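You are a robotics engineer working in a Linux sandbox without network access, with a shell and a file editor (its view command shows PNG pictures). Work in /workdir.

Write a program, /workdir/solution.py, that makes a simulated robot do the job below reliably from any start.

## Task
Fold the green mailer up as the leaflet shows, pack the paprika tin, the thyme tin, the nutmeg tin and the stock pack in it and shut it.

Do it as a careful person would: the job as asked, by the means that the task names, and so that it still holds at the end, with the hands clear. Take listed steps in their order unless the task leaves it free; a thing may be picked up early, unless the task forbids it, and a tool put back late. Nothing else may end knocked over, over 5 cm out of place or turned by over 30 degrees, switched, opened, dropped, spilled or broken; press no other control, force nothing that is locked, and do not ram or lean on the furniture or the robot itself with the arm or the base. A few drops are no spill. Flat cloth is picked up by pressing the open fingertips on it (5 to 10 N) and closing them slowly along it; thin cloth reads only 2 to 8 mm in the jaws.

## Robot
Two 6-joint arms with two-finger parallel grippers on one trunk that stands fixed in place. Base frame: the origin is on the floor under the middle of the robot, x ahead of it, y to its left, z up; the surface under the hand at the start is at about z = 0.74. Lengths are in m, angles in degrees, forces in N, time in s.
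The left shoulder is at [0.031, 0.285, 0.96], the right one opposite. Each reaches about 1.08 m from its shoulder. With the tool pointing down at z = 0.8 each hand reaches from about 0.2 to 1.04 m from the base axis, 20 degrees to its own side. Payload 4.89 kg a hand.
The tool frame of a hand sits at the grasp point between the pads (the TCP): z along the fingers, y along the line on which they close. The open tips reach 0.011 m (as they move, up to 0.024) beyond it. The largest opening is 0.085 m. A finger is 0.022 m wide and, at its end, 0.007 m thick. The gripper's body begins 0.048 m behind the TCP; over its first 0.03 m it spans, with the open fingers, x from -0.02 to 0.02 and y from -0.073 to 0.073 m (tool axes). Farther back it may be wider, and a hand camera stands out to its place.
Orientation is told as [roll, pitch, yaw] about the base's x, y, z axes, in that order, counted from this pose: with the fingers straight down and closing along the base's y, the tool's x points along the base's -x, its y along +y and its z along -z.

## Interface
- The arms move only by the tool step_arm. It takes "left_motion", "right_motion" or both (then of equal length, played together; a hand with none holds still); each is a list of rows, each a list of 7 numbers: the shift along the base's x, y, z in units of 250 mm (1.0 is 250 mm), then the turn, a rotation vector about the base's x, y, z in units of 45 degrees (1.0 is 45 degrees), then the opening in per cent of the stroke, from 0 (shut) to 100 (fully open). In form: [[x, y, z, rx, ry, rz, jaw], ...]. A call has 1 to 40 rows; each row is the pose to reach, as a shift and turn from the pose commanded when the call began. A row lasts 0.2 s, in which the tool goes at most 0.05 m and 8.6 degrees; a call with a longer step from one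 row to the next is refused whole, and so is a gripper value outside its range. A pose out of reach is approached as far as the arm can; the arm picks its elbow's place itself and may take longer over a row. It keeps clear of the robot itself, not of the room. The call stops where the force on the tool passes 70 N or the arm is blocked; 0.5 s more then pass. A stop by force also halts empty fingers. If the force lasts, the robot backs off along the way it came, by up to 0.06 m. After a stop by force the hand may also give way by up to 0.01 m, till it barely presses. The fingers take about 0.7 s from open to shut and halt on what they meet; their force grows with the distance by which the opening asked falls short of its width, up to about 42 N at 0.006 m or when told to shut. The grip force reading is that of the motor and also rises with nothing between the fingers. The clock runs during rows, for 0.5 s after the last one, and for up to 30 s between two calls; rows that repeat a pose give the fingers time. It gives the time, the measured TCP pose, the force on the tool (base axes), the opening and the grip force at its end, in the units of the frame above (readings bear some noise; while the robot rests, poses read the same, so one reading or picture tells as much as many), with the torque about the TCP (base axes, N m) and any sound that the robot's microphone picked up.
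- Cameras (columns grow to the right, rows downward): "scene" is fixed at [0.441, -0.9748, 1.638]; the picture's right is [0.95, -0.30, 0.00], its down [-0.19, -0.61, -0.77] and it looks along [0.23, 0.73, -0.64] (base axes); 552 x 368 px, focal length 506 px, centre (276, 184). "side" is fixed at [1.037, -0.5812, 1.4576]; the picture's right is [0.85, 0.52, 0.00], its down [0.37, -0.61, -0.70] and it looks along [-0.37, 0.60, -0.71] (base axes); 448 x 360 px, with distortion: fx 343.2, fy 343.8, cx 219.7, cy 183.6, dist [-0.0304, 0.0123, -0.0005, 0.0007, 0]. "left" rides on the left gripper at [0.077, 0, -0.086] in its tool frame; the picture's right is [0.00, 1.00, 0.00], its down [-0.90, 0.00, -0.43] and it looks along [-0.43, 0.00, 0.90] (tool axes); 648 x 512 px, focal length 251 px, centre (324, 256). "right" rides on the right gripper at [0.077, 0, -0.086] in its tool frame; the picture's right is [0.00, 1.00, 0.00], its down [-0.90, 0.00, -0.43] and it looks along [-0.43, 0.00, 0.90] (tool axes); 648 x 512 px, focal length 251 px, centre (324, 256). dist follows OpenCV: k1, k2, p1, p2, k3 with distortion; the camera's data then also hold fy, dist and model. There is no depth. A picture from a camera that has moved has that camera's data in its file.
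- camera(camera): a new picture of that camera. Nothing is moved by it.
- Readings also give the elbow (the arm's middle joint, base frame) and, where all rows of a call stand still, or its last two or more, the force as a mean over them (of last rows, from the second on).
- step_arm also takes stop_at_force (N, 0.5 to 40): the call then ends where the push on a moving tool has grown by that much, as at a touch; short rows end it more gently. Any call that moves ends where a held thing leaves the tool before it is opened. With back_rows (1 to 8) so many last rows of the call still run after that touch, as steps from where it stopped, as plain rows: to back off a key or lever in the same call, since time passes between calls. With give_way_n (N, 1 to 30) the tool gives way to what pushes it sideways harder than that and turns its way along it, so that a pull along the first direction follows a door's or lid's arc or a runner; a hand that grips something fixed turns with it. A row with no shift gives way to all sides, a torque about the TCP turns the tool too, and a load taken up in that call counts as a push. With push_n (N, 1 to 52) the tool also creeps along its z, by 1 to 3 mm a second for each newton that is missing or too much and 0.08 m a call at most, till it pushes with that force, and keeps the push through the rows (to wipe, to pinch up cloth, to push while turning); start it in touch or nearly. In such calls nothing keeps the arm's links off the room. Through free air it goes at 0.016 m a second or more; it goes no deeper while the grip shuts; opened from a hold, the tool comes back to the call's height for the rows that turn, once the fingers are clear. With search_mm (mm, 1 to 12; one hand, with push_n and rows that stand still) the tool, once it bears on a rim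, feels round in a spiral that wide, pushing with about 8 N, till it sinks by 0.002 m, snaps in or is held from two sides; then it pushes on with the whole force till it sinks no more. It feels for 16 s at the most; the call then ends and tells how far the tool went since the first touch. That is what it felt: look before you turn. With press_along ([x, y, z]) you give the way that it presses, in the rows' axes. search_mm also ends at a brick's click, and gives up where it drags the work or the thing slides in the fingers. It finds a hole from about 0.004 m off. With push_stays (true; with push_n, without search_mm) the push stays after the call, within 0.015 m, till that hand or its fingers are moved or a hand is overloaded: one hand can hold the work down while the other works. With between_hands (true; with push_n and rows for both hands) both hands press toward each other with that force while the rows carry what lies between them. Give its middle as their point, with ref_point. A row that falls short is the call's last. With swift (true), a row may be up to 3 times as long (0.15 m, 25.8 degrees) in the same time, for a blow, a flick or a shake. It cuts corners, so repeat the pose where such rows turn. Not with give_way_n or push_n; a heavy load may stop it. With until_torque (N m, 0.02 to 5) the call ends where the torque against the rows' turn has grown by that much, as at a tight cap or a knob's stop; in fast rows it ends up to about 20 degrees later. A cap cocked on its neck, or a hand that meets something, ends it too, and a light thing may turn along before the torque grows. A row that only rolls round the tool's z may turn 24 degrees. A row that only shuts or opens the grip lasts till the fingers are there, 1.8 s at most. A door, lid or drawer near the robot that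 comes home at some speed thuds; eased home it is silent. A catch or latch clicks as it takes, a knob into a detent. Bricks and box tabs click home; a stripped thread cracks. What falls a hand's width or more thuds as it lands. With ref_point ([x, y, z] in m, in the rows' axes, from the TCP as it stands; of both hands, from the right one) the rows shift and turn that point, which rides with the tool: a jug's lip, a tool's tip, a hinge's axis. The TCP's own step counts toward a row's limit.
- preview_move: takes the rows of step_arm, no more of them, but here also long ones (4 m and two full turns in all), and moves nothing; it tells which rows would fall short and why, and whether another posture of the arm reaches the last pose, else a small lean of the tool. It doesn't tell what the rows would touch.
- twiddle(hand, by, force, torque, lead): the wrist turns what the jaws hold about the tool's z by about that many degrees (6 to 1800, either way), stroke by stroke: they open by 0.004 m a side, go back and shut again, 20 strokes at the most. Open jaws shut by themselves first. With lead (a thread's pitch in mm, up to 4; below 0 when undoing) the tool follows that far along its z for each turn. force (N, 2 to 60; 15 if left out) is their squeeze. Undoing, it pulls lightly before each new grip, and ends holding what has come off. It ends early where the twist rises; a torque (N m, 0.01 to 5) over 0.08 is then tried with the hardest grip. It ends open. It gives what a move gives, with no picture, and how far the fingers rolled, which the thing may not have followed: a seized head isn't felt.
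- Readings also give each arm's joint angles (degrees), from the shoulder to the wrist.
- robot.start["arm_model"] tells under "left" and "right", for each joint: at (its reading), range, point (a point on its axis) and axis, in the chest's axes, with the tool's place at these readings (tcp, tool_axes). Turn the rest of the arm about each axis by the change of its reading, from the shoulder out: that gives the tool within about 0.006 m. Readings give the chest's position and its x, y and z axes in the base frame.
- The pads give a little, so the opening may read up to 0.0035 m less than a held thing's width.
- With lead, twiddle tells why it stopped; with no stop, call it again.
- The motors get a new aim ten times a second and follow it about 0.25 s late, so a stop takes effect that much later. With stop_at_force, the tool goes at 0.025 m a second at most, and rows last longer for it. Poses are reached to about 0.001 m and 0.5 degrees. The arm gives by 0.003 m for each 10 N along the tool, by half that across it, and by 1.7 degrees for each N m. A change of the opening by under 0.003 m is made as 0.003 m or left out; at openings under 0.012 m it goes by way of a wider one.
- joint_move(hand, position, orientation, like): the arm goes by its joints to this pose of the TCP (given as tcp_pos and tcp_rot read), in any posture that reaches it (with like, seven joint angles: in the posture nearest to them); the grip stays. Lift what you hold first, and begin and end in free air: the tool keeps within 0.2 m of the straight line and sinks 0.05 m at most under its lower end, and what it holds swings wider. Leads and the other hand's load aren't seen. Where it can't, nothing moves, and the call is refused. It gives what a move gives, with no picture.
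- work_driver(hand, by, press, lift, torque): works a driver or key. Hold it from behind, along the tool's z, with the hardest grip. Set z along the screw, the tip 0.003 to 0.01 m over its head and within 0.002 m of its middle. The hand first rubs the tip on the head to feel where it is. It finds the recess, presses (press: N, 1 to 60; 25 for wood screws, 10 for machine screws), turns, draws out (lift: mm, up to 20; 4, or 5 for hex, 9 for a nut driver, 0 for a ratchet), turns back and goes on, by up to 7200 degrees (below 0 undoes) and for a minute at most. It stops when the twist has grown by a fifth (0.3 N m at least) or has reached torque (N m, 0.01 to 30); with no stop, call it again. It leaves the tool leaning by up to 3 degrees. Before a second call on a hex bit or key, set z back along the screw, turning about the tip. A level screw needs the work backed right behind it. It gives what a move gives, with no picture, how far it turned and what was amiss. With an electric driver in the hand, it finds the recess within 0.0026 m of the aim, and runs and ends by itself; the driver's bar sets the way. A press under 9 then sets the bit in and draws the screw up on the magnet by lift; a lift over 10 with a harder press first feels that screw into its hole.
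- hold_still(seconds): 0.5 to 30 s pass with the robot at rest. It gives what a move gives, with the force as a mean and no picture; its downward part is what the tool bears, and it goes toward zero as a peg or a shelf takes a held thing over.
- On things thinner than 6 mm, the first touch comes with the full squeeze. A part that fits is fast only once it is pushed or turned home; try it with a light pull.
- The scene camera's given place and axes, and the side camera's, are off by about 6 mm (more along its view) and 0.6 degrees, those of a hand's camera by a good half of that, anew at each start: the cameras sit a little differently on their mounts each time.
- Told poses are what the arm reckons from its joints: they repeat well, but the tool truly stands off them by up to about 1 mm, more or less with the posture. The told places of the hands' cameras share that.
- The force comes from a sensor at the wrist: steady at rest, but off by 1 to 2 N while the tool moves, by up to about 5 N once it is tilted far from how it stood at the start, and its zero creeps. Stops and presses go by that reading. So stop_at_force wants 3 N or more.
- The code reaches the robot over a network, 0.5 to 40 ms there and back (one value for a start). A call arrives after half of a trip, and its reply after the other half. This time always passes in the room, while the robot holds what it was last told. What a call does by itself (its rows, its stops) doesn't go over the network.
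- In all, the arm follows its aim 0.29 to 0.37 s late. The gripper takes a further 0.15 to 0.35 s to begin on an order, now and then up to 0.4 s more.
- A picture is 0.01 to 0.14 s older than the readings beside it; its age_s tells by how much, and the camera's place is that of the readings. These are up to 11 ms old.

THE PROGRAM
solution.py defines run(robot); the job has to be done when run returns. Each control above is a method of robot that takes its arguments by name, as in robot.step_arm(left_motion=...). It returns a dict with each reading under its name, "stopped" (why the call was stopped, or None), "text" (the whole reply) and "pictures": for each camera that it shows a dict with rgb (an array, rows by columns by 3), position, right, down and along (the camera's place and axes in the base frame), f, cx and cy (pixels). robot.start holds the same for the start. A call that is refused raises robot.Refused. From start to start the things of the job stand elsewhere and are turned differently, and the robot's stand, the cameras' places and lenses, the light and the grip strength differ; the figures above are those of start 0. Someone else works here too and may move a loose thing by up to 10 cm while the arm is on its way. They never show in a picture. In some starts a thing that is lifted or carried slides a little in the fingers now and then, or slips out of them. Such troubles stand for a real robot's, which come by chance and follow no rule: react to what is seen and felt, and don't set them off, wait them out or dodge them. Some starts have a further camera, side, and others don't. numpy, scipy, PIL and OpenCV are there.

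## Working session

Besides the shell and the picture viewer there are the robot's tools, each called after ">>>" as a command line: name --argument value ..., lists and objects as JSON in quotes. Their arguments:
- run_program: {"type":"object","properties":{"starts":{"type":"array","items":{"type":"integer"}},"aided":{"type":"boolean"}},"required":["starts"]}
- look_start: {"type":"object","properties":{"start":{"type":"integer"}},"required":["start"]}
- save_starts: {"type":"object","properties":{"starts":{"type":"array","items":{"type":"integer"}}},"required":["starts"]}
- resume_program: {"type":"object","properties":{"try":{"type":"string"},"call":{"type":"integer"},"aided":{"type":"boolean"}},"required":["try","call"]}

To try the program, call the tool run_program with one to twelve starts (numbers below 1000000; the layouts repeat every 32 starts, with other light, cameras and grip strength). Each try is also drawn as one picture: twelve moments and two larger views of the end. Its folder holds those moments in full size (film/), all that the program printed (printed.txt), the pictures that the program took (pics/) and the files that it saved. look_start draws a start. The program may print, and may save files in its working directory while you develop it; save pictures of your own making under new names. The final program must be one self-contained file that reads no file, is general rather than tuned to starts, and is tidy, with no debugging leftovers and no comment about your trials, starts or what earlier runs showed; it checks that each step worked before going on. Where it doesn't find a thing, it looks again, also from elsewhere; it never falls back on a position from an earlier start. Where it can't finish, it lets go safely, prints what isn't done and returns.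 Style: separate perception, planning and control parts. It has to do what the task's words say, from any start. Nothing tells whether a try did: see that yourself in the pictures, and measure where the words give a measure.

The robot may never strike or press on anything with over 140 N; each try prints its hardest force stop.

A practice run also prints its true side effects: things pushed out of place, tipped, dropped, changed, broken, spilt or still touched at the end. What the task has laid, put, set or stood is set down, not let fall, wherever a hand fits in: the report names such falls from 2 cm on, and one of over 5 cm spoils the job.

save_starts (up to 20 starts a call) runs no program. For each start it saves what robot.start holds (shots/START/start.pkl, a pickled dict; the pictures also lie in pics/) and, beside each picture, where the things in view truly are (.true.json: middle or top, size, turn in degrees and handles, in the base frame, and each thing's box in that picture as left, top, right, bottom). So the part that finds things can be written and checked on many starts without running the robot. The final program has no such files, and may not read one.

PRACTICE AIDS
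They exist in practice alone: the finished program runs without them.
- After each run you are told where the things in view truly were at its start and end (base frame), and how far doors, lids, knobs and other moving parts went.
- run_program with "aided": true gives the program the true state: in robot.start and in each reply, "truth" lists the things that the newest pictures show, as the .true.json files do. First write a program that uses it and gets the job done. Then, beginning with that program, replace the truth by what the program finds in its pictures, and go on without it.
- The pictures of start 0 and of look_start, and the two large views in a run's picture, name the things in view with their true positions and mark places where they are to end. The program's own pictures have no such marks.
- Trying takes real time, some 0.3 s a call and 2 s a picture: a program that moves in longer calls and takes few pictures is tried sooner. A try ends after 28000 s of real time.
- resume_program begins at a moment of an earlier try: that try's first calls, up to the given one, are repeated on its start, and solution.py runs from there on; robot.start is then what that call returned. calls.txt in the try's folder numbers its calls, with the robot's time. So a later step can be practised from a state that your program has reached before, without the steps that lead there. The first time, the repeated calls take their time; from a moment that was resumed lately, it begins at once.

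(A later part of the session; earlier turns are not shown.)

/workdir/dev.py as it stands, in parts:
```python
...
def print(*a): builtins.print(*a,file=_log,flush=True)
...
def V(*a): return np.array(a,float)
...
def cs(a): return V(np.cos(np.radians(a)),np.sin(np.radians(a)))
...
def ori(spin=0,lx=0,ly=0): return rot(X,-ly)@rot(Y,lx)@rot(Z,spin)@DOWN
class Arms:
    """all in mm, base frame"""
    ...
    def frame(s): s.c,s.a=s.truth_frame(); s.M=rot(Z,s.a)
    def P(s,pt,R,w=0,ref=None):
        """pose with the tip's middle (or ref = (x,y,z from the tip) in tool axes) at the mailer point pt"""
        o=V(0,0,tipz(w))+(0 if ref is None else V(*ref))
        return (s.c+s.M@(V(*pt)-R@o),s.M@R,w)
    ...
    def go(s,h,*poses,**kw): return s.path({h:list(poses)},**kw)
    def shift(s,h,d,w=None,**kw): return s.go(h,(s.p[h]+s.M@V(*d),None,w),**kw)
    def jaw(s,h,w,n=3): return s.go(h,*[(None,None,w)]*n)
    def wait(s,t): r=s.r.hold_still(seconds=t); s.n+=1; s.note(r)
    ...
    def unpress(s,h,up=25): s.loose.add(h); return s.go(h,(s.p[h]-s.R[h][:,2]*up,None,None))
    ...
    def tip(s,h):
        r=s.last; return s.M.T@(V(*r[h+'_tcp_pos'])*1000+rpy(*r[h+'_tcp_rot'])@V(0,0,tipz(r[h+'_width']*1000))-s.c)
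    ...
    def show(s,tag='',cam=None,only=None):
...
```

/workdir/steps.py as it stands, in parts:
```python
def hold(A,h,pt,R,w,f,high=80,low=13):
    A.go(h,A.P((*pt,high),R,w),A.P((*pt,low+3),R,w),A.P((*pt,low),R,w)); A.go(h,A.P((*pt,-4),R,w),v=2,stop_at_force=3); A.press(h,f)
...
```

>>> resume_program --try "019_start30" --call 15 --aided true

```text
start 30: the program ran to its end; ended at 101 s after 37 calls; force stops 0; side effects: spice box is still touched; picture: runs/023_start30/film.png
truly, at the start (base frame, m): green mailer middle [0.737, 0.07, 0.741], turned -87.0 degrees; paprika tin middle [0.69, 0.374, 0.75], turned 116.0 degrees; green mailer inside top [0.741, 0.071, 0.743], turned -87.0 degrees; thyme tin middle [0.881, 0.312, 0.75], turned -131.0 degrees; nutmeg tin middle [0.9, -0.347, 0.75], turned 127.0 degrees; stock pack middle [0.641, -0.396, 0.749], turned -160.0 degrees; green mailer left front ear middle [0.643, 0.191, 0.741], turned to -0.0 degrees (shut 90.0, open 0.0); green mailer left wall top middle [0.727, 0.235, 0.741], turned to 0.0 degrees (shut 90.0, open 0.0); green mailer left inner wall middle [0.725, 0.267, 0.741], turned to 0.0 degrees (shut 90.0, open 0.0); green mailer left outer wall middle [0.729, 0.203, 0.741], turned to -0.0 degrees (shut 90.0, open 0.0); green mailer left back ear middle [0.816, 0.201, 0.741], turned to 0.0 degrees (shut 90.0, open 0.0); green mailer front wall middle [0.65, 0.065, 0.741], turned to 0.0 degrees (shut 90.0, open 0.0); green mailer back wall middle [0.825, 0.076, 0.741], turned to -0.0 degrees (shut 90.0, open 0.0); green mailer left lid wing middle [0.906, 0.194, 0.741], turned to 0.0 degrees (shut 90.0, open 0.0); green mailer lid middle [0.911, 0.081, 0.741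], turned to -0.0 degrees (shut 90.0, open 0.0); green mailer right front ear middle [0.658, -0.061, 0.741], turned to -0.0 degrees (shut 90.0, open 0.0)
truly, at the end (base frame, m): green mailer middle [0.626, 0.01, 0.741], turned -87.0 degrees; paprika tin middle [0.69, 0.374, 0.75], turned 116.0 degrees; green mailer inside top [0.63, 0.011, 0.743], turned -87.0 degrees; thyme tin middle [0.881, 0.312, 0.75], turned -131.0 degrees; nutmeg tin middle [0.9, -0.347, 0.75], turned 127.0 degrees; stock pack middle [0.641, -0.396, 0.749], turned -160.0 degrees; green mailer back wall middle [0.69, 0.014, 0.77], turned to 79.9 degrees (shut 90.0, open 0.0); green mailer front wall middle [0.565, 0.007, 0.77], turned to 85.0 degrees (shut 90.0, open 0.0); green mailer right front ear middle [0.567, -0.118, 0.769], turned to -10.4 degrees (shut 90.0, open 0.0); green mailer left outer wall middle [0.619, 0.143, 0.742], turned to 0.0 degrees (shut 90.0, open 0.0); green mailer left back ear middle [0.683, 0.14, 0.769], turned to -0.4 degrees (shut 90.0, open 0.0); green mailer left front ear middle [0.553, 0.132, 0.769], turned to -10.4 degrees (shut 90.0, open 0.0); green mailer lid middle [0.704, 0.015, 0.855], turned to 1.0 degrees (shut 90.0, open 0.0); green mailer left wall top middle [0.617, 0.175, 0.742], turned to 1.1 degrees (shut 90.0, open 0.0); green mailer right outer wall middle [0.633, -0.122, 0.742], turned to 0.1 degrees (shut 90.0, open 0.0); green mailer right wall top middle [0.635, -0.154, 0.742], turned to 0.1 degrees (shut 90.0, open 0.0)
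truly, parts that move: green mailer left front ear turns from 90 (shut) to 0 (open) degrees: -0 at the start, -24.9 to -0 on the way, -10.4 at the end; green mailer left wall top turns from 90 (shut) to 0 (open) degrees: 0 at the start, 0 to 1.1 on the way, 1.1 at the end; green mailer left inner wall turns from 90 (shut) to 0 (open) degrees: 0 at the start, 0 to 0 on the way, 0 at the end; green mailer left outer wall turns from 90 (shut) to 0 (open) degrees: -0 at the start, -0.1 to -0 on the way, 0 at the end; green mailer left back ear turns from 90 (shut) to 0 (open) degrees: 0 at the start, -10.6 to 0 on the way, -0.4 at the end; green mailer front wall turns from 90 (shut) to 0 (open) degrees: 0 at the start, -4.7 to 145.3 on the way, 85 at the end; green mailer back wall turns from 90 (shut) to 0 (open) degrees: -0 at the start, -0.4 to 141 on the way, 79.9 at the end; green mailer left lid wing turns from 90 (shut) to 0 (open) degrees: 0 at the start, 0 to 0 on the way, 0 at the end
```

```bash
cd /workdir && ./lg
```

```text
/workdir/runs/023_start30
#2 seesaw t27 l(-40,-104,-2) F(-1,-2,4) w0 r(110,252,39) F(1,-1,-6) w0 | M(-0,-2) -0.0 tilt12 FW=-4
#3 under t29 l(-40,-105,-2) F(0,-4,3) w0 r(61,252,26) F(4,3,-6) w0 | M(-6,-7) 2.7 tilt11 FW=-5
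#4 let go t30 l(-41,-104,9) F(0,-0,-1) w0 r(61,252,25) F(2,-0,-7) w0 | M(-6,-6) 2.7 tilt7 
#7 held t35 l(-25,-9,8) F(-1,-1,8) w86 r(61,252,25) F(2,-0,-7) w0 | M(-6,-7) 2.8 BW=8 L=6
#8 arc 30 t36 l(-25,-9,8) F(-5,-1,25) w86 r(61,233,85) F(3,0,-7) w0 | M(-6,-7) 2.8 BW=22 L=12
#9 arc 60 t39 l(-25,-9,8) F(-4,-1,25) w86 r(62,168,160) F(1,1,-5) w0 | M(-6,-7) 2.8 BW=52 L=11
#10 arc 110 t42 l(-25,-9,8) F(-4,-2,25) w86 r(62,5,185) F(1,1,-4) w0 | M(-6,-7) 2.7 BW=103 L=10
#12 released t45 l(-25,-9,8) F(-4,-2,25) w86 r(61,205,127) F(2,-1,-5) w0 | M(-6,-7) 2.8 BW=45
#17 held t53 l(-150,-24,9) F(-0,-3,12) w46 r(78,211,127) F(2,-0,-5) w0 | M(0,0) 0.1 BW=44?
#18 lid t56 l(-150,-23,8) F(-1,-6,36) w46 r(62,-33,170) F(1,1,-3) w0 | M(0,0) -0.1 BW=44? L=7
#19 down t58 l(-150,-23,8) F(-1,-5,36) w46 r(-22,47,45) F(2,3,-1) w0 | M(0,0) -0.1 BW=118
#20 push t60 l(-149,-23,8) F(-1,-7,36) w46 r(-21,29,36) F(1,9,3) w0 | M(-0,-2) -0.8 BW=139 LBE=-5
#21 dwell t67 l(-149,-23,8) F(-0,-7,36) w46 r(-21,27,35) F(1,6,1) w0 | M(-0,-3) -1.0 BW=141 LBE=-11 RBE=-11
#23 released t68 l(-149,-24,8) F(0,-7,37) w46 r(-23,77,42) F(0,1,-2) w0 | M(-0,-3) -1.2 BW=94
   (left the tool)
#30 held t83 l(-35,10,3) F(-2,-2,12) w86 r(225,-93,110) F(0,-0,-2) w0 | M(0,0) -0.1 BW=80
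#32 up t88 l(-35,12,3) F(-2,-6,34) w86 r(55,-104,-6) F(-0,-4,-8) w0 | M(0,2) 0.5 BW=80 FW=20
#33 push t91 l(-35,12,3) F(-2,-6,34) w86 r(53,-38,45) F(1,-6,-3) w0 | M(0,2) 0.6 BW=80 FW=121
#34 push t92 l(-35,13,3) F(-1,-4,33) w86 r(53,-20,34) F(-1,-11,6) w0 | M(1,3) 0.9 BW=80 FW=143 LFE=-17 RFE=-17
#35 dwell t99 l(-34,13,3) F(-2,-3,33) w86 r(53,-19,32) F(-1,-9,3) w0 | M(1,3) 0.8 BW=80 FW=145 LFE=-25 RFE=-25
#37 released t101 l(-34,13,3) F(-2,-3,34) w86 r(53,-75,45) F(1,-2,-2) w0 | M(1,3) 0.8 BW=80 FW=85 LFE=-10 RFE=-10
wall 121.59335017204285
```

```bash
cd /workdir
cat >> steps.py <<'E'
def side_hold(A,s,f=35):
    h=HAND[-s]; A.frame(); hold(A,h,(-s*75,-8),ori(0,0,0),85,f,90,low=11)
def ear(A,s,e,top=160,z=22,dwell=5):
    h=HAND[s]
    def at(a,r=40,z=z):
        c,sn=cs(a); d=V(c,sn); n=V(sn,-c); q=V(100,-61)+r*d+(1.5+7*abs(n[0])+11*abs(n[1]))*n
        return A.P((s*q[0],-e*q[1],z),ori(0,s*np.interp(a,[30,120],[45,15]),0),0,(0,0,-4))
    R=ori(0,s*45,0)
    A.go(h,A.P((s*185,e*20,60),R,0),A.P((s*185,e*92,40),R,0),A.P((s*150,e*92,z),R,0))
    A.go(h,*[at(a) for a in range(-20,101,20)],v=25); A.show('ear 100')
    A.go(h,*[at(a) for a in np.linspace(100,top,5)[1:]],v=15); A.show('ear top')
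    A.wait(dwell); A.show('dwell')
    A.go(h,*[at(a) for a in (135,115,95,75,60)]); A.show('ear back')
    A.shift(h,(s*30,0,10)); A.show('free',h)
E
cat > e3.py <<'E'
def run(robot):
    A=Arms(robot)
    A.unpress('left'); A.go('right',A.P((120,-110,100),ori(45,20,-10),0),A.P((200,-60,100),ori(0,35,0),0))
    side_hold(A,1); A.show('held','side')
    ear(A,1,-1); ear(A,1,1); A.show('end','side')
    print('wall',time.time()-A.t0)
E
cat dev.py steps.py e3.py > solution.py; tail -3 runs/023_start30/calls.txt | cut -c1-150
```

```text
50 99.0 s hold_still
51 100.8 s step_arm
52 100.8 s camera
```

>>> resume_program --try "023_start30" --call 51 --aided true

```text
start 30: the program ran to its end; ended at 137 s after 21 calls; force stops 0; side effects: spice box is still touched; spice box left side is still touched; picture: runs/024_start30/film.png
truly, at the start (base frame, m): green mailer middle [0.737, 0.07, 0.741], turned -87.0 degrees; paprika tin middle [0.69, 0.374, 0.75], turned 116.0 degrees; green mailer inside top [0.741, 0.071, 0.743], turned -87.0 degrees; thyme tin middle [0.881, 0.312, 0.75], turned -131.0 degrees; nutmeg tin middle [0.9, -0.347, 0.75], turned 127.0 degrees; stock pack middle [0.641, -0.396, 0.749], turned -160.0 degrees; green mailer left front ear middle [0.643, 0.191, 0.741], turned to -0.0 degrees (shut 90.0, open 0.0); green mailer left wall top middle [0.727, 0.235, 0.741], turned to 0.0 degrees (shut 90.0, open 0.0); green mailer left inner wall middle [0.725, 0.267, 0.741], turned to 0.0 degrees (shut 90.0, open 0.0); green mailer left outer wall middle [0.729, 0.203, 0.741], turned to -0.0 degrees (shut 90.0, open 0.0); green mailer left back ear middle [0.816, 0.201, 0.741], turned to 0.0 degrees (shut 90.0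, open 0.0); green mailer front wall middle [0.65, 0.065, 0.741], turned to 0.0 degrees (shut 90.0, open 0.0); green mailer back wall middle [0.825, 0.076, 0.741], turned to -0.0 degrees (shut 90.0, open 0.0); green mailer left lid wing middle [0.906, 0.194, 0.741], turned to 0.0 degrees (shut 90.0, open 0.0); green mailer lid middle [0.911, 0.081, 0.741], turned to -0.0 degrees (shut 90.0, open 0.0); green mailer right front ear middle [0.658, -0.061, 0.741], turned to -0.0 degrees (shut 90.0, open 0.0)
truly, at the end (base frame, m): green mailer middle [0.63, 0.015, 0.741], turned -84.0 degrees; paprika tin middle [0.69, 0.374, 0.75], turned 116.0 degrees; green mailer inside top [0.634, 0.015, 0.743], turned -84.0 degrees; thyme tin middle [0.881, 0.312, 0.75], turned -131.0 degrees; nutmeg tin middle [0.9, -0.347, 0.75], turned 127.0 degrees; stock pack middle [0.641, -0.396, 0.749], turned -160.0 degrees; green mailer right wall top middle [0.646, -0.149, 0.742], turned to 0.1 degrees (shut 90.0, open 0.0); green mailer right inner wall middle [0.649, -0.181, 0.742], turned to 0.0 degrees (shut 90.0, open 0.0); green mailer left outer wall middle [0.617, 0.147, 0.741], turned to -0.0 degrees (shut 90.0, open 0.0); green mailer right outer wall middle [0.643, -0.117, 0.742], turned to 0.0 degrees (shut 90.0, open 0.0); green mailer right back ear middle [0.686, -0.084, 0.777], turned to 81.8 degrees (shut 90.0, open 0.0); green mailer left front ear middle [0.55, 0.133, 0.768], turned to -10.4 degrees (shut 90.0, open 0.0); green mailer front wall middle [0.567, 0.008, 0.77], turned to 80.6 degrees (shut 90.0, open 0.0); green mailer left wall top middle [0.614, 0.179, 0.742], turned to 1.0 degrees (shut 90.0, open 0.0); green mailer left back ear middle [0.687,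 0.147, 0.767], turned to -0.4 degrees (shut 90.0, open 0.0); green mailer right front ear middle [0.602, -0.087, 0.773], turned to 92.5 degrees (shut 90.0, open 0.0)
truly, parts that move: green mailer left front ear turns from 90 (shut) to 0 (open) degrees: -0 at the start, -24.9 to -0 on the way, -10.4 at the end; green mailer left wall top turns from 90 (shut) to 0 (open) degrees: 0 at the start, 0 to 1.1 on the way, 1 at the end; green mailer left inner wall turns from 90 (shut) to 0 (open) degrees: 0 at the start, 0 to 0 on the way, -0 at the end; green mailer left outer wall turns from 90 (shut) to 0 (open) degrees: -0 at the start, -0.1 to 0.3 on the way, -0 at the end; green mailer left back ear turns from 90 (shut) to 0 (open) degrees: 0 at the start, -10.6 to 0 on the way, -0.4 at the end; green mailer front wall turns from 90 (shut) to 0 (open) degrees: 0 at the start, -4.7 to 145.3 on the way, 80.6 at the end; green mailer back wall turns from 90 (shut) to 0 (open) degrees: -0 at the start, -0.4 to 141 on the way, 60.7 at the end; green mailer left lid wing turns from 90 (shut) to 0 (open) degrees: 0 at the start, 0 to 0 on the way, 0 at the end
```

```bash
cd /workdir && ./lg
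```

```text
/workdir/runs/024_start30
#6 held t110 l(-75,-8,3) F(-1,-4,13) w86 r(201,-58,100) F(1,0,-4) w0 | M(0,0) 0.0 BW=80 FW=85 LFE=-10 RFE=-10
#8 ear 100 t114 l(-74,-8,3) F(-4,-9,35) w86 r(102,-20,18) F(1,-0,-1) w0 | M(0,0) -0.0 BW=80? FW=87 LFE=-10 RFE=102
#9 ear top t115 l(-74,-8,3) F(-2,-8,34) w86 r(66,-34,18) F(1,2,-1) w0 | M(0,0) -0.0 BW=80 FW=81 LFE=-10 RFE=158
#10 dwell t121 l(-74,-8,3) F(-2,-8,35) w86 r(66,-34,18) F(0,2,-1) w0 | M(0,0) -0.0 BW=80 FW=81 LFE=-10 RFE=158
#11 ear back t123 l(-74,-8,3) F(-3,-8,35) w86 r(129,-33,20) F(1,-0,-3) w0 | M(0,0) -0.0 BW=80? FW=81 LFE=-10 RFE=92
#13 free t124 l(-74,-8,3) F(-3,-9,35) w86 r(159,-33,29) F(0,0,-3) w0 | M(0,0) -0.0 BW=80 FW=81 LFE=-10 RFE=92
#15 ear 100 t127 l(-75,-6,3) F(-4,-5,32) w86 r(105,20,19) F(12,1,-2) w0 | M(-2,3) 1.8 BW=80? FW=81 LFE=-10 RBE=91 RFE=92
#16 ear top t129 l(-76,-6,2) F(-5,-3,34) w86 r(66,33,18) F(2,-0,-1) w0 | M(-4,5) 2.8 BW=61 FW=81 LFE=-10 RBE=141 RFE=92
#17 dwell t134 l(-76,-6,2) F(-5,-3,35) w86 r(66,34,18) F(1,-0,-2) w0 | M(-4,5) 2.8 BW=61 FW=81 LFE=-10 RBE=141 RFE=92
#18 ear back t136 l(-76,-6,2) F(-6,-3,35) w86 r(130,33,19) F(0,-0,-3) w0 | M(-4,5) 2.8 BW=61? FW=81 LFE=-10 RBE=82 RFE=92
#20 free t137 l(-76,-6,2) F(-4,-3,34) w86 r(159,32,29) F(0,0,-3) w0 | M(-4,5) 2.8 BW=61? FW=81 LFE=-10 RBE=82 RFE=92
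#21 end t137 l(-76,-6,2) F(-4,-3,34) w86 r(159,32,29) F(0,0,-3) w0 | M(-4,5) 2.8 BW=61? FW=81 LFE=-10 RBE=82 RFE=92
wall 61.19708013534546
```

```bash
cd /workdir && python - <<'E'
s=open('steps.py').read()
s=s[:s.index('def ear(')]
s+='''def ear(A,s,e,top=153,z=20,dwell=5):
    h=HAND[s]
    def at(a,r=40,z=z):
        c,sn=cs(a); d=V(c,sn); n=V(sn,-c); q=V(100,-61)+r*d+(1.5+7*abs(n[0])+11*abs(n[1]))*n
        R=ori(0,s*np.interp(a,[70,120],[50,15]),np.interp(a,[25,60],[0,-22])) if e>0 else ori(0,s*np.interp(a,[30,120],[35,15]),0)
        return A.P((s*q[0],-e*q[1],z),R,0,(0,0,-4))
    R=ori(0,s*(50 if e>0 else 35),0)
    A.go(h,A.P((s*190,e*20,50),R,0),A.P((s*190,e*95,35),R,0),A.P((s*150,e*95,z),R,0))
    A.go(h,*[at(a) for a in range(-20,101,20)],v=25); A.show('ear 100')
    A.go(h,*[at(a) for a in np.linspace(100,top,5)[1:]],v=15); A.show('ear top')
    A.wait(dwell); A.show('dwell')
    A.go(h,*[at(a) for a in (135,115,95,75,60)]); A.show('ear back')
    A.shift(h,(s*30,0,10)); A.show('free',h)
'''
open('steps.py','w').write(s)
E
cat > e3.py <<'E'
def run(robot):
    A=Arms(robot)
    A.unpress('left'); A.go('right',A.P((120,-110,100),ori(45,20,-10),0),A.P((200,-60,100),ori(0,35,0),0))
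    side_hold(A,1); A.show('held','side')
    ear(A,1,1); ear(A,1,-1); A.show('end','side')
    h='right'; R=ori(0,25,-10); f=(-11,0,-3)
    A.go(h,A.P((150,-100,70),R,0,f),A.P((70,-85,45),R,0,f))
    for y in (-60,-57,-54):
        A.go(h,A.P((70,y,45),R,0,f),v=8); A.show('fw push'); A.go(h,A.P((70,-80,45),R,0,f),v=8); A.show('fw free')
    R=ori(0,45,25); f=(11,0,-3)
    A.go(h,A.P((170,-85,60),ori(0,45,0),0,f),A.P((190,90,45),R,0,f),A.P((85,95,45),R,0,f))
    for y in (60,57,54):
        A.go(h,A.P((85,y,45),R,0,f),v=8); A.show('bw push'); A.go(h,A.P((85,85,45),R,0,f),v=8); A.show('bw free','side')
    print('wall',time.time()-A.t0)
E
cat dev.py steps.py e3.py > solution.py
```

```text
(no output)
```

>>> resume_program --try "023_start30" --call 51 --aided true

```text
start 30: the program ran to its end; ended at 161 s after 38 calls; force stops 0; side effects: spice box is still touched; spice box left side is still touched; picture: runs/025_start30/film.png
truly, at the start (base frame, m): green mailer middle [0.737, 0.07, 0.741], turned -87.0 degrees; paprika tin middle [0.69, 0.374, 0.75], turned 116.0 degrees; green mailer inside top [0.741, 0.071, 0.743], turned -87.0 degrees; thyme tin middle [0.881, 0.312, 0.75], turned -131.0 degrees; nutmeg tin middle [0.9, -0.347, 0.75], turned 127.0 degrees; stock pack middle [0.641, -0.396, 0.749], turned -160.0 degrees; green mailer left front ear middle [0.643, 0.191, 0.741], turned to -0.0 degrees (shut 90.0, open 0.0); green mailer left wall top middle [0.727, 0.235, 0.741], turned to 0.0 degrees (shut 90.0, open 0.0); green mailer left inner wall middle [0.725, 0.267, 0.741], turned to 0.0 degrees (shut 90.0, open 0.0); green mailer left outer wall middle [0.729, 0.203, 0.741], turned to -0.0 degrees (shut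 90.0, open 0.0); green mailer left back ear middle [0.816, 0.201, 0.741], turned to 0.0 degrees (shut 90.0, open 0.0); green mailer front wall middle [0.65, 0.065, 0.741], turned to 0.0 degrees (shut 90.0, open 0.0); green mailer back wall middle [0.825, 0.076, 0.741], turned to -0.0 degrees (shut 90.0, open 0.0); green mailer left lid wing middle [0.906, 0.194, 0.741], turned to 0.0 degrees (shut 90.0, open 0.0); green mailer lid middle [0.911, 0.081, 0.741], turned to -0.0 degrees (shut 90.0, open 0.0); green mailer right front ear middle [0.658, -0.061, 0.741], turned to -0.0 degrees (shut 90.0, open 0.0)
truly, at the end (base frame, m): green mailer middle [0.624, 0.009, 0.741], turned -88.0 degrees; paprika tin middle [0.69, 0.374, 0.75], turned 116.0 degrees; green mailer inside top [0.628, 0.009, 0.743], turned -88.0 degrees; thyme tin middle [0.881, 0.312, 0.75], turned -131.0 degrees; nutmeg tin middle [0.9, -0.347, 0.75], turned 127.0 degrees; stock pack middle [0.641, -0.396, 0.749], turned -160.0 degrees; green mailer left outer wall middle [0.62, 0.142, 0.741], turned to -0.0 degrees (shut 90.0, open 0.0); green mailer right back ear middle [0.665, -0.091, 0.773], turned to 86.9 degrees (shut 90.0, open 0.0); green mailer right lid wing middle [0.704, -0.102, 0.857], turned to -0.3 degrees (shut 90.0, open 0.0); green mailer left front ear middle [0.554, 0.133, 0.769], turned to -10.4 degrees (shut 90.0, open 0.0); green mailer left back ear middle [0.684, 0.137, 0.769], turned to -0.4 degrees (shut 90.0, open 0.0); green mailer left wall top middle [0.619, 0.174, 0.742], turned to 1.0 degrees (shut 90.0, open 0.0); green mailer front wall middle [0.563, 0.007, 0.77], turned to 85.2 degrees (shut 90.0, open 0.0); green mailer back wall middle [0.688, 0.011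, 0.77], turned to 80.9 degrees (shut 90.0, open 0.0); green mailer lid middle [0.701, 0.011, 0.856], turned to 0.7 degrees (shut 90.0, open 0.0); green mailer left inner wall middle [0.618, 0.206, 0.742], turned to -0.0 degrees (shut 90.0, open 0.0)
truly, parts that move: green mailer left front ear turns from 90 (shut) to 0 (open) degrees: -0 at the start, -10.4 to -0 on the way, -10.4 at the end; green mailer left wall top turns from 90 (shut) to 0 (open) degrees: 0 at the start, 0 to 1.1 on the way, 1 at the end; green mailer left inner wall turns from 90 (shut) to 0 (open) degrees: 0 at the start, 0 to 0 on the way, -0 at the end; green mailer left outer wall turns from 90 (shut) to 0 (open) degrees: -0 at the start, -0 to -0 on the way, -0 at the end; green mailer left back ear turns from 90 (shut) to 0 (open) degrees: 0 at the start, -0.4 to 0 on the way, -0.4 at the end; green mailer front wall turns from 90 (shut) to 0 (open) degrees: 0 at the start, 0 to 92.3 on the way, 85.2 at the end; green mailer back wall turns from 90 (shut) to 0 (open) degrees: -0 at the start, -0 to 92.3 on the way, 80.9 at the end; green mailer left lid wing turns from 90 (shut) to 0 (open) degrees: 0 at the start, 0 to 0 on the way, 0 at the end
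```

```bash
cd /workdir && ./lg
```

```text
/workdir/runs/025_start30
#6 held t110 l(-75,-8,3) F(-1,-3,13) w86 r(201,-59,100) F(1,-0,-3) w0 | M(0,0) 0.0 BW=80 FW=85 LFE=-10 RFE=-10
#8 ear 100 t115 l(-75,-8,3) F(-3,-8,34) w86 r(102,20,17) F(2,-1,-3) w0 | M(0,0) -0.0 BW=80? FW=85 LFE=-10 RBE=98 RFE=-10
#9 ear top t116 l(-75,-8,3) F(-3,-9,35) w86 r(69,31,17) F(1,-2,-1) w0 | M(0,0) -0.0 BW=77 FW=85 LFE=-10 RBE=150 RFE=-10
#10 dwell t122 l(-75,-8,3) F(-4,-8,34) w86 r(70,31,17) F(1,-2,-1) w0 | M(0,0) -0.0 BW=77 FW=85 LFE=-10 RBE=149 RFE=-10
#11 ear back t124 l(-75,-8,3) F(-4,-9,35) w86 r(128,34,18) F(1,-1,-5) w0 | M(0,0) -0.0 BW=77? FW=85 LFE=-10 RBE=87 RFE=-10
#13 free t125 l(-75,-8,3) F(-2,-8,35) w86 r(159,33,28) F(0,-1,-4) w0 | M(0,0) -0.0 BW=77 FW=85 LFE=-10 RBE=87 RFE=-10?
#15 ear 100 t129 l(-75,-8,3) F(-1,-7,34) w86 r(102,-20,17) F(2,0,-3) w0 | M(0,0) -0.0 BW=77? FW=86 LFE=-10 RBE=87 RFE=102
#16 ear top t131 l(-75,-8,3) F(-1,-8,34) w86 r(70,-31,17) F(1,1,-1) w0 | M(0,0) -0.0 BW=77 FW=81 LFE=-10 RBE=87 RFE=153
#17 dwell t136 l(-75,-8,3) F(-1,-7,34) w86 r(70,-30,17) F(0,1,-1) w0 | M(0,0) -0.0 BW=77 FW=81 LFE=-10 RBE=87 RFE=152
#18 ear back t138 l(-75,-8,3) F(-2,-8,34) w86 r(129,-33,17) F(1,0,-2) w0 | M(0,0) -0.0 BW=77? FW=81 LFE=-10 RBE=87 RFE=89
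#20 free t139 l(-75,-8,3) F(-2,-8,34) w86 r(160,-33,27) F(1,0,-3) w0 | M(0,0) -0.0 BW=77? FW=81 LFE=-10 RBE=87 RFE=89
#21 end t139 l(-75,-8,3) F(-2,-8,34) w86 r(160,-33,27) F(1,0,-3) w0 | M(0,0) -0.0 BW=77? FW=81 LFE=-10 RBE=87 RFE=89
#23 fw push t142 l(-75,-8,3) F(-1,-7,34) w86 r(69,-71,41) F(-0,-1,-1) w0 | M(0,0) 0.1 BW=77 FW=91 LFE=-10 RBE=87 RFE=89
#24 fw free t144 l(-75,-8,3) F(-2,-7,34) w86 r(69,-91,41) F(0,1,-2) w0 | M(0,0) 0.1 BW=77 FW=85 LFE=-10 RBE=87 RFE=89
#25 fw push t145 l(-75,-7,3) F(-2,-6,34) w86 r(69,-69,40) F(0,-4,-2) w0 | M(0,1) 0.1 BW=77 FW=92 LFE=-10 RBE=87 RFE=89
#26 fw free t146 l(-75,-7,3) F(-2,-6,34) w86 r(69,-91,41) F(-0,0,-2) w0 | M(0,1) 0.1 BW=77 FW=85 LFE=-10 RBE=87 RFE=89
#27 fw push t148 l(-75,-6,3) F(-2,-4,33) w86 r(69,-67,41) F(-0,-6,-1) w0 | M(0,2) 0.4 BW=77 FW=92 LFE=-10 RBE=87 RFE=89
#28 fw free t149 l(-75,-6,3) F(-3,-3,34) w86 r(69,-90,40) F(-0,0,-2) w0 | M(0,2) 0.4 BW=77 FW=85 LFE=-10 RBE=87 RFE=89
#30 bw push t154 l(-74,-6,3) F(-2,-4,35) w86 r(84,71,39) F(1,6,-4) w0 | M(1,1) 0.1 BW=92 FW=85 LFE=-10 RBE=87 RFE=89?
#32 bw free t155 l(-75,-6,3) F(-2,-4,35) w86 r(83,94,39) F(1,1,-4) w0 | M(1,1) 0.1 BW=81 FW=85 LFE=-10 RBE=87 RFE=89?
#33 bw push t157 l(-74,-7,3) F(-2,-4,35) w86 r(84,68,40) F(1,8,-4) w0 | M(1,-0) -0.5 BW=92 FW=85 LFE=-10 RBE=87 RFE=89
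#35 bw free t158 l(-74,-7,3) F(-2,-4,35) w86 r(83,94,39) F(1,1,-4) w0 | M(1,-0) -0.5 BW=81 FW=85 LFE=-10 RBE=87 RFE=89?
#36 bw push t160 l(-74,-7,3) F(-2,-5,35) w86 r(84,66,40) F(1,11,-3) w0 | M(2,-1) -1.1 BW=92 FW=85 LFE=-10 RBE=87 RFE=89
#38 bw free t161 l(-74,-7,3) F(-2,-5,35) w86 r(83,93,38) F(0,1,-4) w0 | M(2,-1) -1.0 BW=81 FW=85 LFE=-10 RBE=87 RFE=89?
wall 102.04453992843628
```

```bash
cd /workdir
cat >> steps.py <<'E'
def side(A,s):
    h=HAND[s]; y=0; A.frame()
    def O(x,z,lean,w=85): return A.P((s*x,y,z),ori(0,s*lean,0),w,(0,-s*w/2,0))
    A.go(h,O(250,60,15),O(236,20,4),O(236,6,4),O(236,4,4)); A.go(h,O(236,-4,4),v=1.5,stop_at_force=3); A.show('table')
    z0=A.tip(h)[2]-42.5*np.sin(np.radians(4)); print(z0)
    A.go(h,O(228,z0,4),O(221,z0,4),v=3); A.show('edge')
    for aa in ((3,6,10,15,20),(30,40,55,70)):
        A.go(h,*[O(155+66*cs(a)[0],z0+66*cs(a)[1],np.interp(a,[0,70],[4,20])) for a in aa],v=12); A.show('curl')
    A.go(h,O(170,42,25),v=10); A.show('C')
    A.go(h,O(150,58,30),O(129,69,35),v=12); A.show('D')
    A.go(h,O(105,74,40),O(80,70,45),v=12); A.show('D2','side')
    A.go(h,O(66,56,45),v=6); A.show('E'); A.wait(3); A.show('dwell',h)
    A.go(h,O(80,72,45),O(105,76,50),O(130,66,55),O(140,36,55),v=15); A.show('F','side')
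    A.go(h,O(120,30,55),O(106,25,55),v=10); A.show('G')
    def pinch(d):
        c,sn=cs(d); p=V(96.6-35*c-1.5*sn,59.6-35*sn+1.5*c)-V(104.8,24.6)
        return O(104.8,24.6,np.degrees(np.arctan2(p[1],-p[0])),np.linalg.norm(p))
    for d in (-25,0,20,40,55,70,82):
        A.go(h,pinch(d),pinch(d),v=10); A.show('pinch %d'%d)
    p,R,w=pinch(90); A.go(h,(p,R,0),(p,R,0),(p,R,0)); A.show('shut',h); print(A.last['text'][-300:])
    A.jaw(h,35); A.show('open'); A.shift(h,(0,0,70)); A.show('up',h+' side')
E
cat > e3.py <<'E'
def run(robot):
    A=Arms(robot)
    A.go('right',A.P((190,90,55),ori(0,45,10),0),A.P((220,0,80),ori(0,20,0),85))
    side(A,1)
    print('wall',time.time()-A.t0)
E
cat dev.py steps.py e3.py > solution.py; tail -3 runs/025_start30/calls.txt | cut -c1-150
```

```text
87 159.5 s step_arm
88 160.9 s step_arm
89 161.0 s camera
```

>>> resume_program --try "025_start30" --call 88 --aided true

```text
start 30: the program ran to its end; ended at 204 s after 30 calls; force stops 0; side effects: spice box is still touched; spice box left side is still touched; picture: runs/026_start30/film.png
truly, at the start (base frame, m): green mailer middle [0.737, 0.07, 0.741], turned -87.0 degrees; paprika tin middle [0.69, 0.374, 0.75], turned 116.0 degrees; green mailer inside top [0.741, 0.071, 0.743], turned -87.0 degrees; thyme tin middle [0.881, 0.312, 0.75], turned -131.0 degrees; nutmeg tin middle [0.9, -0.347, 0.75], turned 127.0 degrees; stock pack middle [0.641, -0.396, 0.749], turned -160.0 degrees; green mailer left front ear middle [0.643, 0.191, 0.741], turned to -0.0 degrees (shut 90.0, open 0.0); green mailer left wall top middle [0.727, 0.235, 0.741], turned to 0.0 degrees (shut 90.0, open 0.0); green mailer left inner wall middle [0.725, 0.267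, 0.741], turned to 0.0 degrees (shut 90.0, open 0.0); green mailer left outer wall middle [0.729, 0.203, 0.741], turned to -0.0 degrees (shut 90.0, open 0.0); green mailer left back ear middle [0.816, 0.201, 0.741], turned to 0.0 degrees (shut 90.0, open 0.0); green mailer front wall middle [0.65, 0.065, 0.741], turned to 0.0 degrees (shut 90.0, open 0.0); green mailer back wall middle [0.825, 0.076, 0.741], turned to -0.0 degrees (shut 90.0, open 0.0); green mailer left lid wing middle [0.906, 0.194, 0.741], turned to 0.0 degrees (shut 90.0, open 0.0); green mailer lid middle [0.911, 0.081, 0.741], turned to -0.0 degrees (shut 90.0, open 0.0); green mailer right front ear middle [0.658, -0.061, 0.741], turned to -0.0 degrees (shut 90.0, open 0.0)
truly, at the end (base frame, m): green mailer middle [0.625, -0.002, 0.741], turned -88.0 degrees; paprika tin middle [0.69, 0.374, 0.75], turned 116.0 degrees; green mailer inside top [0.629, -0.001, 0.743], turned -88.0 degrees; thyme tin middle [0.881, 0.312, 0.75], turned -131.0 degrees; nutmeg tin middle [0.9, -0.347, 0.75], turned 127.0 degrees; stock pack middle [0.641, -0.396, 0.749], turned -160.0 degrees; green mailer left outer wall middle [0.622, 0.131, 0.741], turned to -0.0 degrees (shut 90.0, open 0.0); green mailer right inner wall middle [0.628, -0.118, 0.806], turned to 61.7 degrees (shut 90.0, open 0.0); green mailer left front ear middle [0.556, 0.122, 0.769], turned to -10.4 degrees (shut 90.0, open 0.0); green mailer left wall top middle [0.621, 0.163, 0.742], turned to 1.1 degrees (shut 90.0, open 0.0); green mailer left back ear middle [0.686, 0.126, 0.769], turned to -0.4 degrees (shut 90.0, open 0.0); green mailer right lid wing middle [0.705, -0.113, 0.857], turned to -0.3 degrees (shut 90.0, open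 0.0); green mailer front wall middle [0.564, -0.003, 0.77], turned to 85.2 degrees (shut 90.0, open 0.0); green mailer right wall top middle [0.629, -0.143, 0.789], turned to 40.0 degrees (shut 90.0, open 0.0); green mailer right back ear middle [0.666, -0.103, 0.773], turned to 84.7 degrees (shut 90.0, open 0.0); green mailer right front ear middle [0.593, -0.104, 0.771], turned to 85.4 degrees (shut 90.0, open 0.0)
truly, parts that move: green mailer left front ear turns from 90 (shut) to 0 (open) degrees: -0 at the start, -10.4 to -0 on the way, -10.4 at the end; green mailer left wall top turns from 90 (shut) to 0 (open) degrees: 0 at the start, 0 to 1.1 on the way, 1.1 at the end; green mailer left inner wall turns from 90 (shut) to 0 (open) degrees: 0 at the start, 0 to 0 on the way, -0 at the end; green mailer left outer wall turns from 90 (shut) to 0 (open) degrees: -0 at the start, -0 to -0 on the way, -0 at the end; green mailer left back ear turns from 90 (shut) to 0 (open) degrees: 0 at the start, -0.4 to 0 on the way, -0.4 at the end; green mailer front wall turns from 90 (shut) to 0 (open) degrees: 0 at the start, 0 to 92.3 on the way, 85.2 at the end; green mailer back wall turns from 90 (shut) to 0 (open) degrees: -0 at the start, -0 to 92.3 on the way, 80.9 at the end; green mailer left lid wing turns from 90 (shut) to 0 (open) degrees: 0 at the start, 0 to 0 on the way, 0 at the end
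```

```bash
cd /workdir && ./lg
```

```text
/workdir/runs/026_start30
#3 table t166 l(-76,-8,3) F(-2,-5,35) w86 r(194,1,3) F(-0,-0,2) w85 | M(0,0) -0.0 BW=81? FW=85 LFE=-10 RBE=87 RFE=89
0.40696397647880245
#4 edge t168 l(-76,-8,3) F(-2,-5,35) w86 r(181,-0,4) F(6,1,-0) w85 | M(0,0) -0.0 BW=81? FW=85 LFE=-10 RBE=87 RFE=89
#5 curl t170 l(-76,-8,3) F(-2,-5,35) w86 r(178,0,30) F(5,1,-0) w86 | M(0,0) -0.0 BW=81? FW=85 LFE=-10 RBE=87 RFE=89 RIW=8 ROW=3 RWT=8
#6 curl t172 l(-76,-8,3) F(-2,-5,35) w86 r(138,0,78) F(2,2,-1) w85 | M(0,0) -0.0 BW=81? FW=85? LFE=-10 RBE=87 RFE=89 RIW=17 ROW=4 RWT=55
#7 C t173 l(-76,-8,3) F(-2,-5,35) w86 r(132,-1,61) F(2,1,-1) w85 | M(0,0) -0.0 BW=81? FW=85? LFE=-10 RBE=87 RFE=89 RIW=14 ROW=4 RWT=61
#8 D t175 l(-76,-8,3) F(-2,-5,35) w86 r(95,-0,94) F(3,-2,-2) w85 | M(0,0) -0.0 BW=81? FW=85? LFE=-10 RBE=87 RFE=89 RIW=13 ROW=36 RWT=74
#10 D2 t176 l(-76,-8,3) F(-2,-5,34) w86 r(51,-0,101) F(2,0,-2) w85 | M(0,0) -0.0 BW=81? FW=85 LFE=-10 RBE=87 RFE=89 RIW=13 ROW=75 RWT=82
#11 E t178 l(-76,-8,3) F(-2,-5,35) w86 r(37,-0,88) F(3,0,1) w86 | M(0,0) -0.0 BW=81? FW=85? LFE=-10 RBE=112 RFE=93 RIW=12 ROW=91 RWT=82
#13 dwell t181 l(-76,-7,3) F(-2,-5,34) w86 r(37,-0,88) F(3,0,1) w86 | M(0,0) -0.0 BW=81? FW=85? LFE=-10 RBE=112 RFE=93 RIW=12 ROW=91 RWT=82
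#15 F t184 l(-76,-7,3) F(-2,-4,34) w86 r(118,-0,73) F(5,-2,0) w85 | M(0,0) 0.2 BW=81? FW=85? LFE=-10 RBE=87 RFE=89 RIW=7 ROW=36 RWT=96
   off by right 11 time: 185.8 left_tcp_pos: [0.6142, 0.0842, 0.7531] left_tcp_rot: [0.1, -0.3, 1.9] left_force: [-4.5, 0.5, 33.6] left_still pressing with: 35 left_ft_torque: [0.14, 0.25, -0.5] left_width: 0.086 left_g
#16 G t186 l(-75,-7,3) F(-1,-4,34) w86 r(84,0,68) F(8,-3,21) w79 | M(0,0) 0.2 BW=81? FW=85? LFE=-10 RBE=87 RFE=89 RIW=2 ROW=75 RWT=88
#17 pinch -25 t188 l(-75,-7,3) F(-0,-5,34) w86 r(83,0,46) F(-0,-0,9) w70 | M(0,0) 0.2 BW=81? FW=85 LFE=-10 RBE=84 RFE=89 RIW=25 ROW=65 RWT=82
#18 pinch 0 t190 l(-75,-7,3) F(-1,-5,34) w86 r(80,0,40) F(-3,-0,10) w67 | M(0,0) 0.2 BW=81? FW=85 LFE=-10 RBE=94 RFE=89 RIW=66 ROW=73 RWT=48
#19 pinch 20 t191 l(-75,-7,3) F(-0,-5,34) w86 r(79,0,38) F(-10,-1,13) w66 | M(0,0) 0.2 BW=81? FW=85 LFE=-10 RBE=102 RFE=89 RIW=86 ROW=80 RWT=30
#20 pinch 40 t192 l(-76,-7,3) F(-0,-3,34) w86 r(79,1,37) F(-14,-1,21) w66 | M(0,0) 0.2 BW=81? FW=85 LFE=-10 RBE=104 RFE=89 RIW=97 ROW=83 RWT=21
   off by right 10 time: 193.1 left_tcp_pos: [0.6143, 0.0847, 0.7531] left_tcp_rot: [-0.1, -0.3, 2.0] left_force: [-3.5, 0.1, 34.2] left_still pressing with: 35 left_ft_torque: [0.05, 0.19, -0.49] left_width: 0.086 left
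#21 pinch 55 t193 l(-76,-7,3) F(-0,-3,34) w86 r(81,1,36) F(-19,-1,24) w66 | M(0,0) 0.2 BW=81? FW=85 LFE=-10 RBE=105 RFE=89 RIW=102 ROW=84 RWT=17
#22 pinch 70 t195 l(-75,-7,3) F(3,-4,35) w86 r(91,1,34) F(-27,1,26) w65 | M(4,1) -0.0 BW=81? FW=85? LFE=-10 RBE=88 RFE=88 RIW=110 ROW=79 RWT=13
#23 pinch 82 t197 l(-74,-7,2) F(5,-3,34) w87 r(95,0,30) F(-29,1,22) w61 | M(9,1) -0.0 BW=81? FW=85? LFE=-10 RBE=88 RFE=88 RIW=108 ROW=78 RWT=15
#25 shut t198 l(-73,-7,2) F(7,-3,34) w87 r(96,0,30) F(-30,-1,24) w61 | M(10,1) -0.0 BW=81? FW=85? LFE=-10 RBE=88 RFE=88 RIW=108 ROW=78 RWT=15
per_force: 18.3
right_joint angles: [19.0, 37.5, 0.0, 95.3, 132.6, 91.1, 17.3]
right_elbow: [0.3021, -0.3291, 1.2968]
right joints allow a turn about the tool's z of: [150.0, -190.0]
chest position: [-0.0011, 0.0004, 0.96]
chest axes: [[1.0, 0.0, 0.0013], [0.0, 1.0, -0.0005], [-0.0013, 0.0005, 1.0]]
   off by right 15 time: 202.4 left_tcp_pos: [0.6149, 0.0817, 0.7527] left_tcp_rot: [-1.3, -0.4, 2.2] left_force: [-3.4, -7.4, 34.1] left_mean force: [-3.53, -7.12, 34.12] left_still pressing with: 35 left_ft_torque: [-
#26 open t202 l(-73,-7,2) F(7,-4,34) w87 r(87,1,33) F(-22,2,8) w39 | M(10,1) -0.2 BW=81? FW=85? LFE=-10 RBE=88 RFE=87 RIW=88 ROW=74 RWT=33
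   (left the tool)
#30 up t204 l(-73,-7,2) F(7,-4,34) w87 r(87,1,103) F(-1,0,-1) w36 | M(11,1) -0.3 BW=81? FW=85 LFE=-10 RBE=85 RFE=85 RIW=62 ROW=50? RWT=40
wall 80.9388222694397
```

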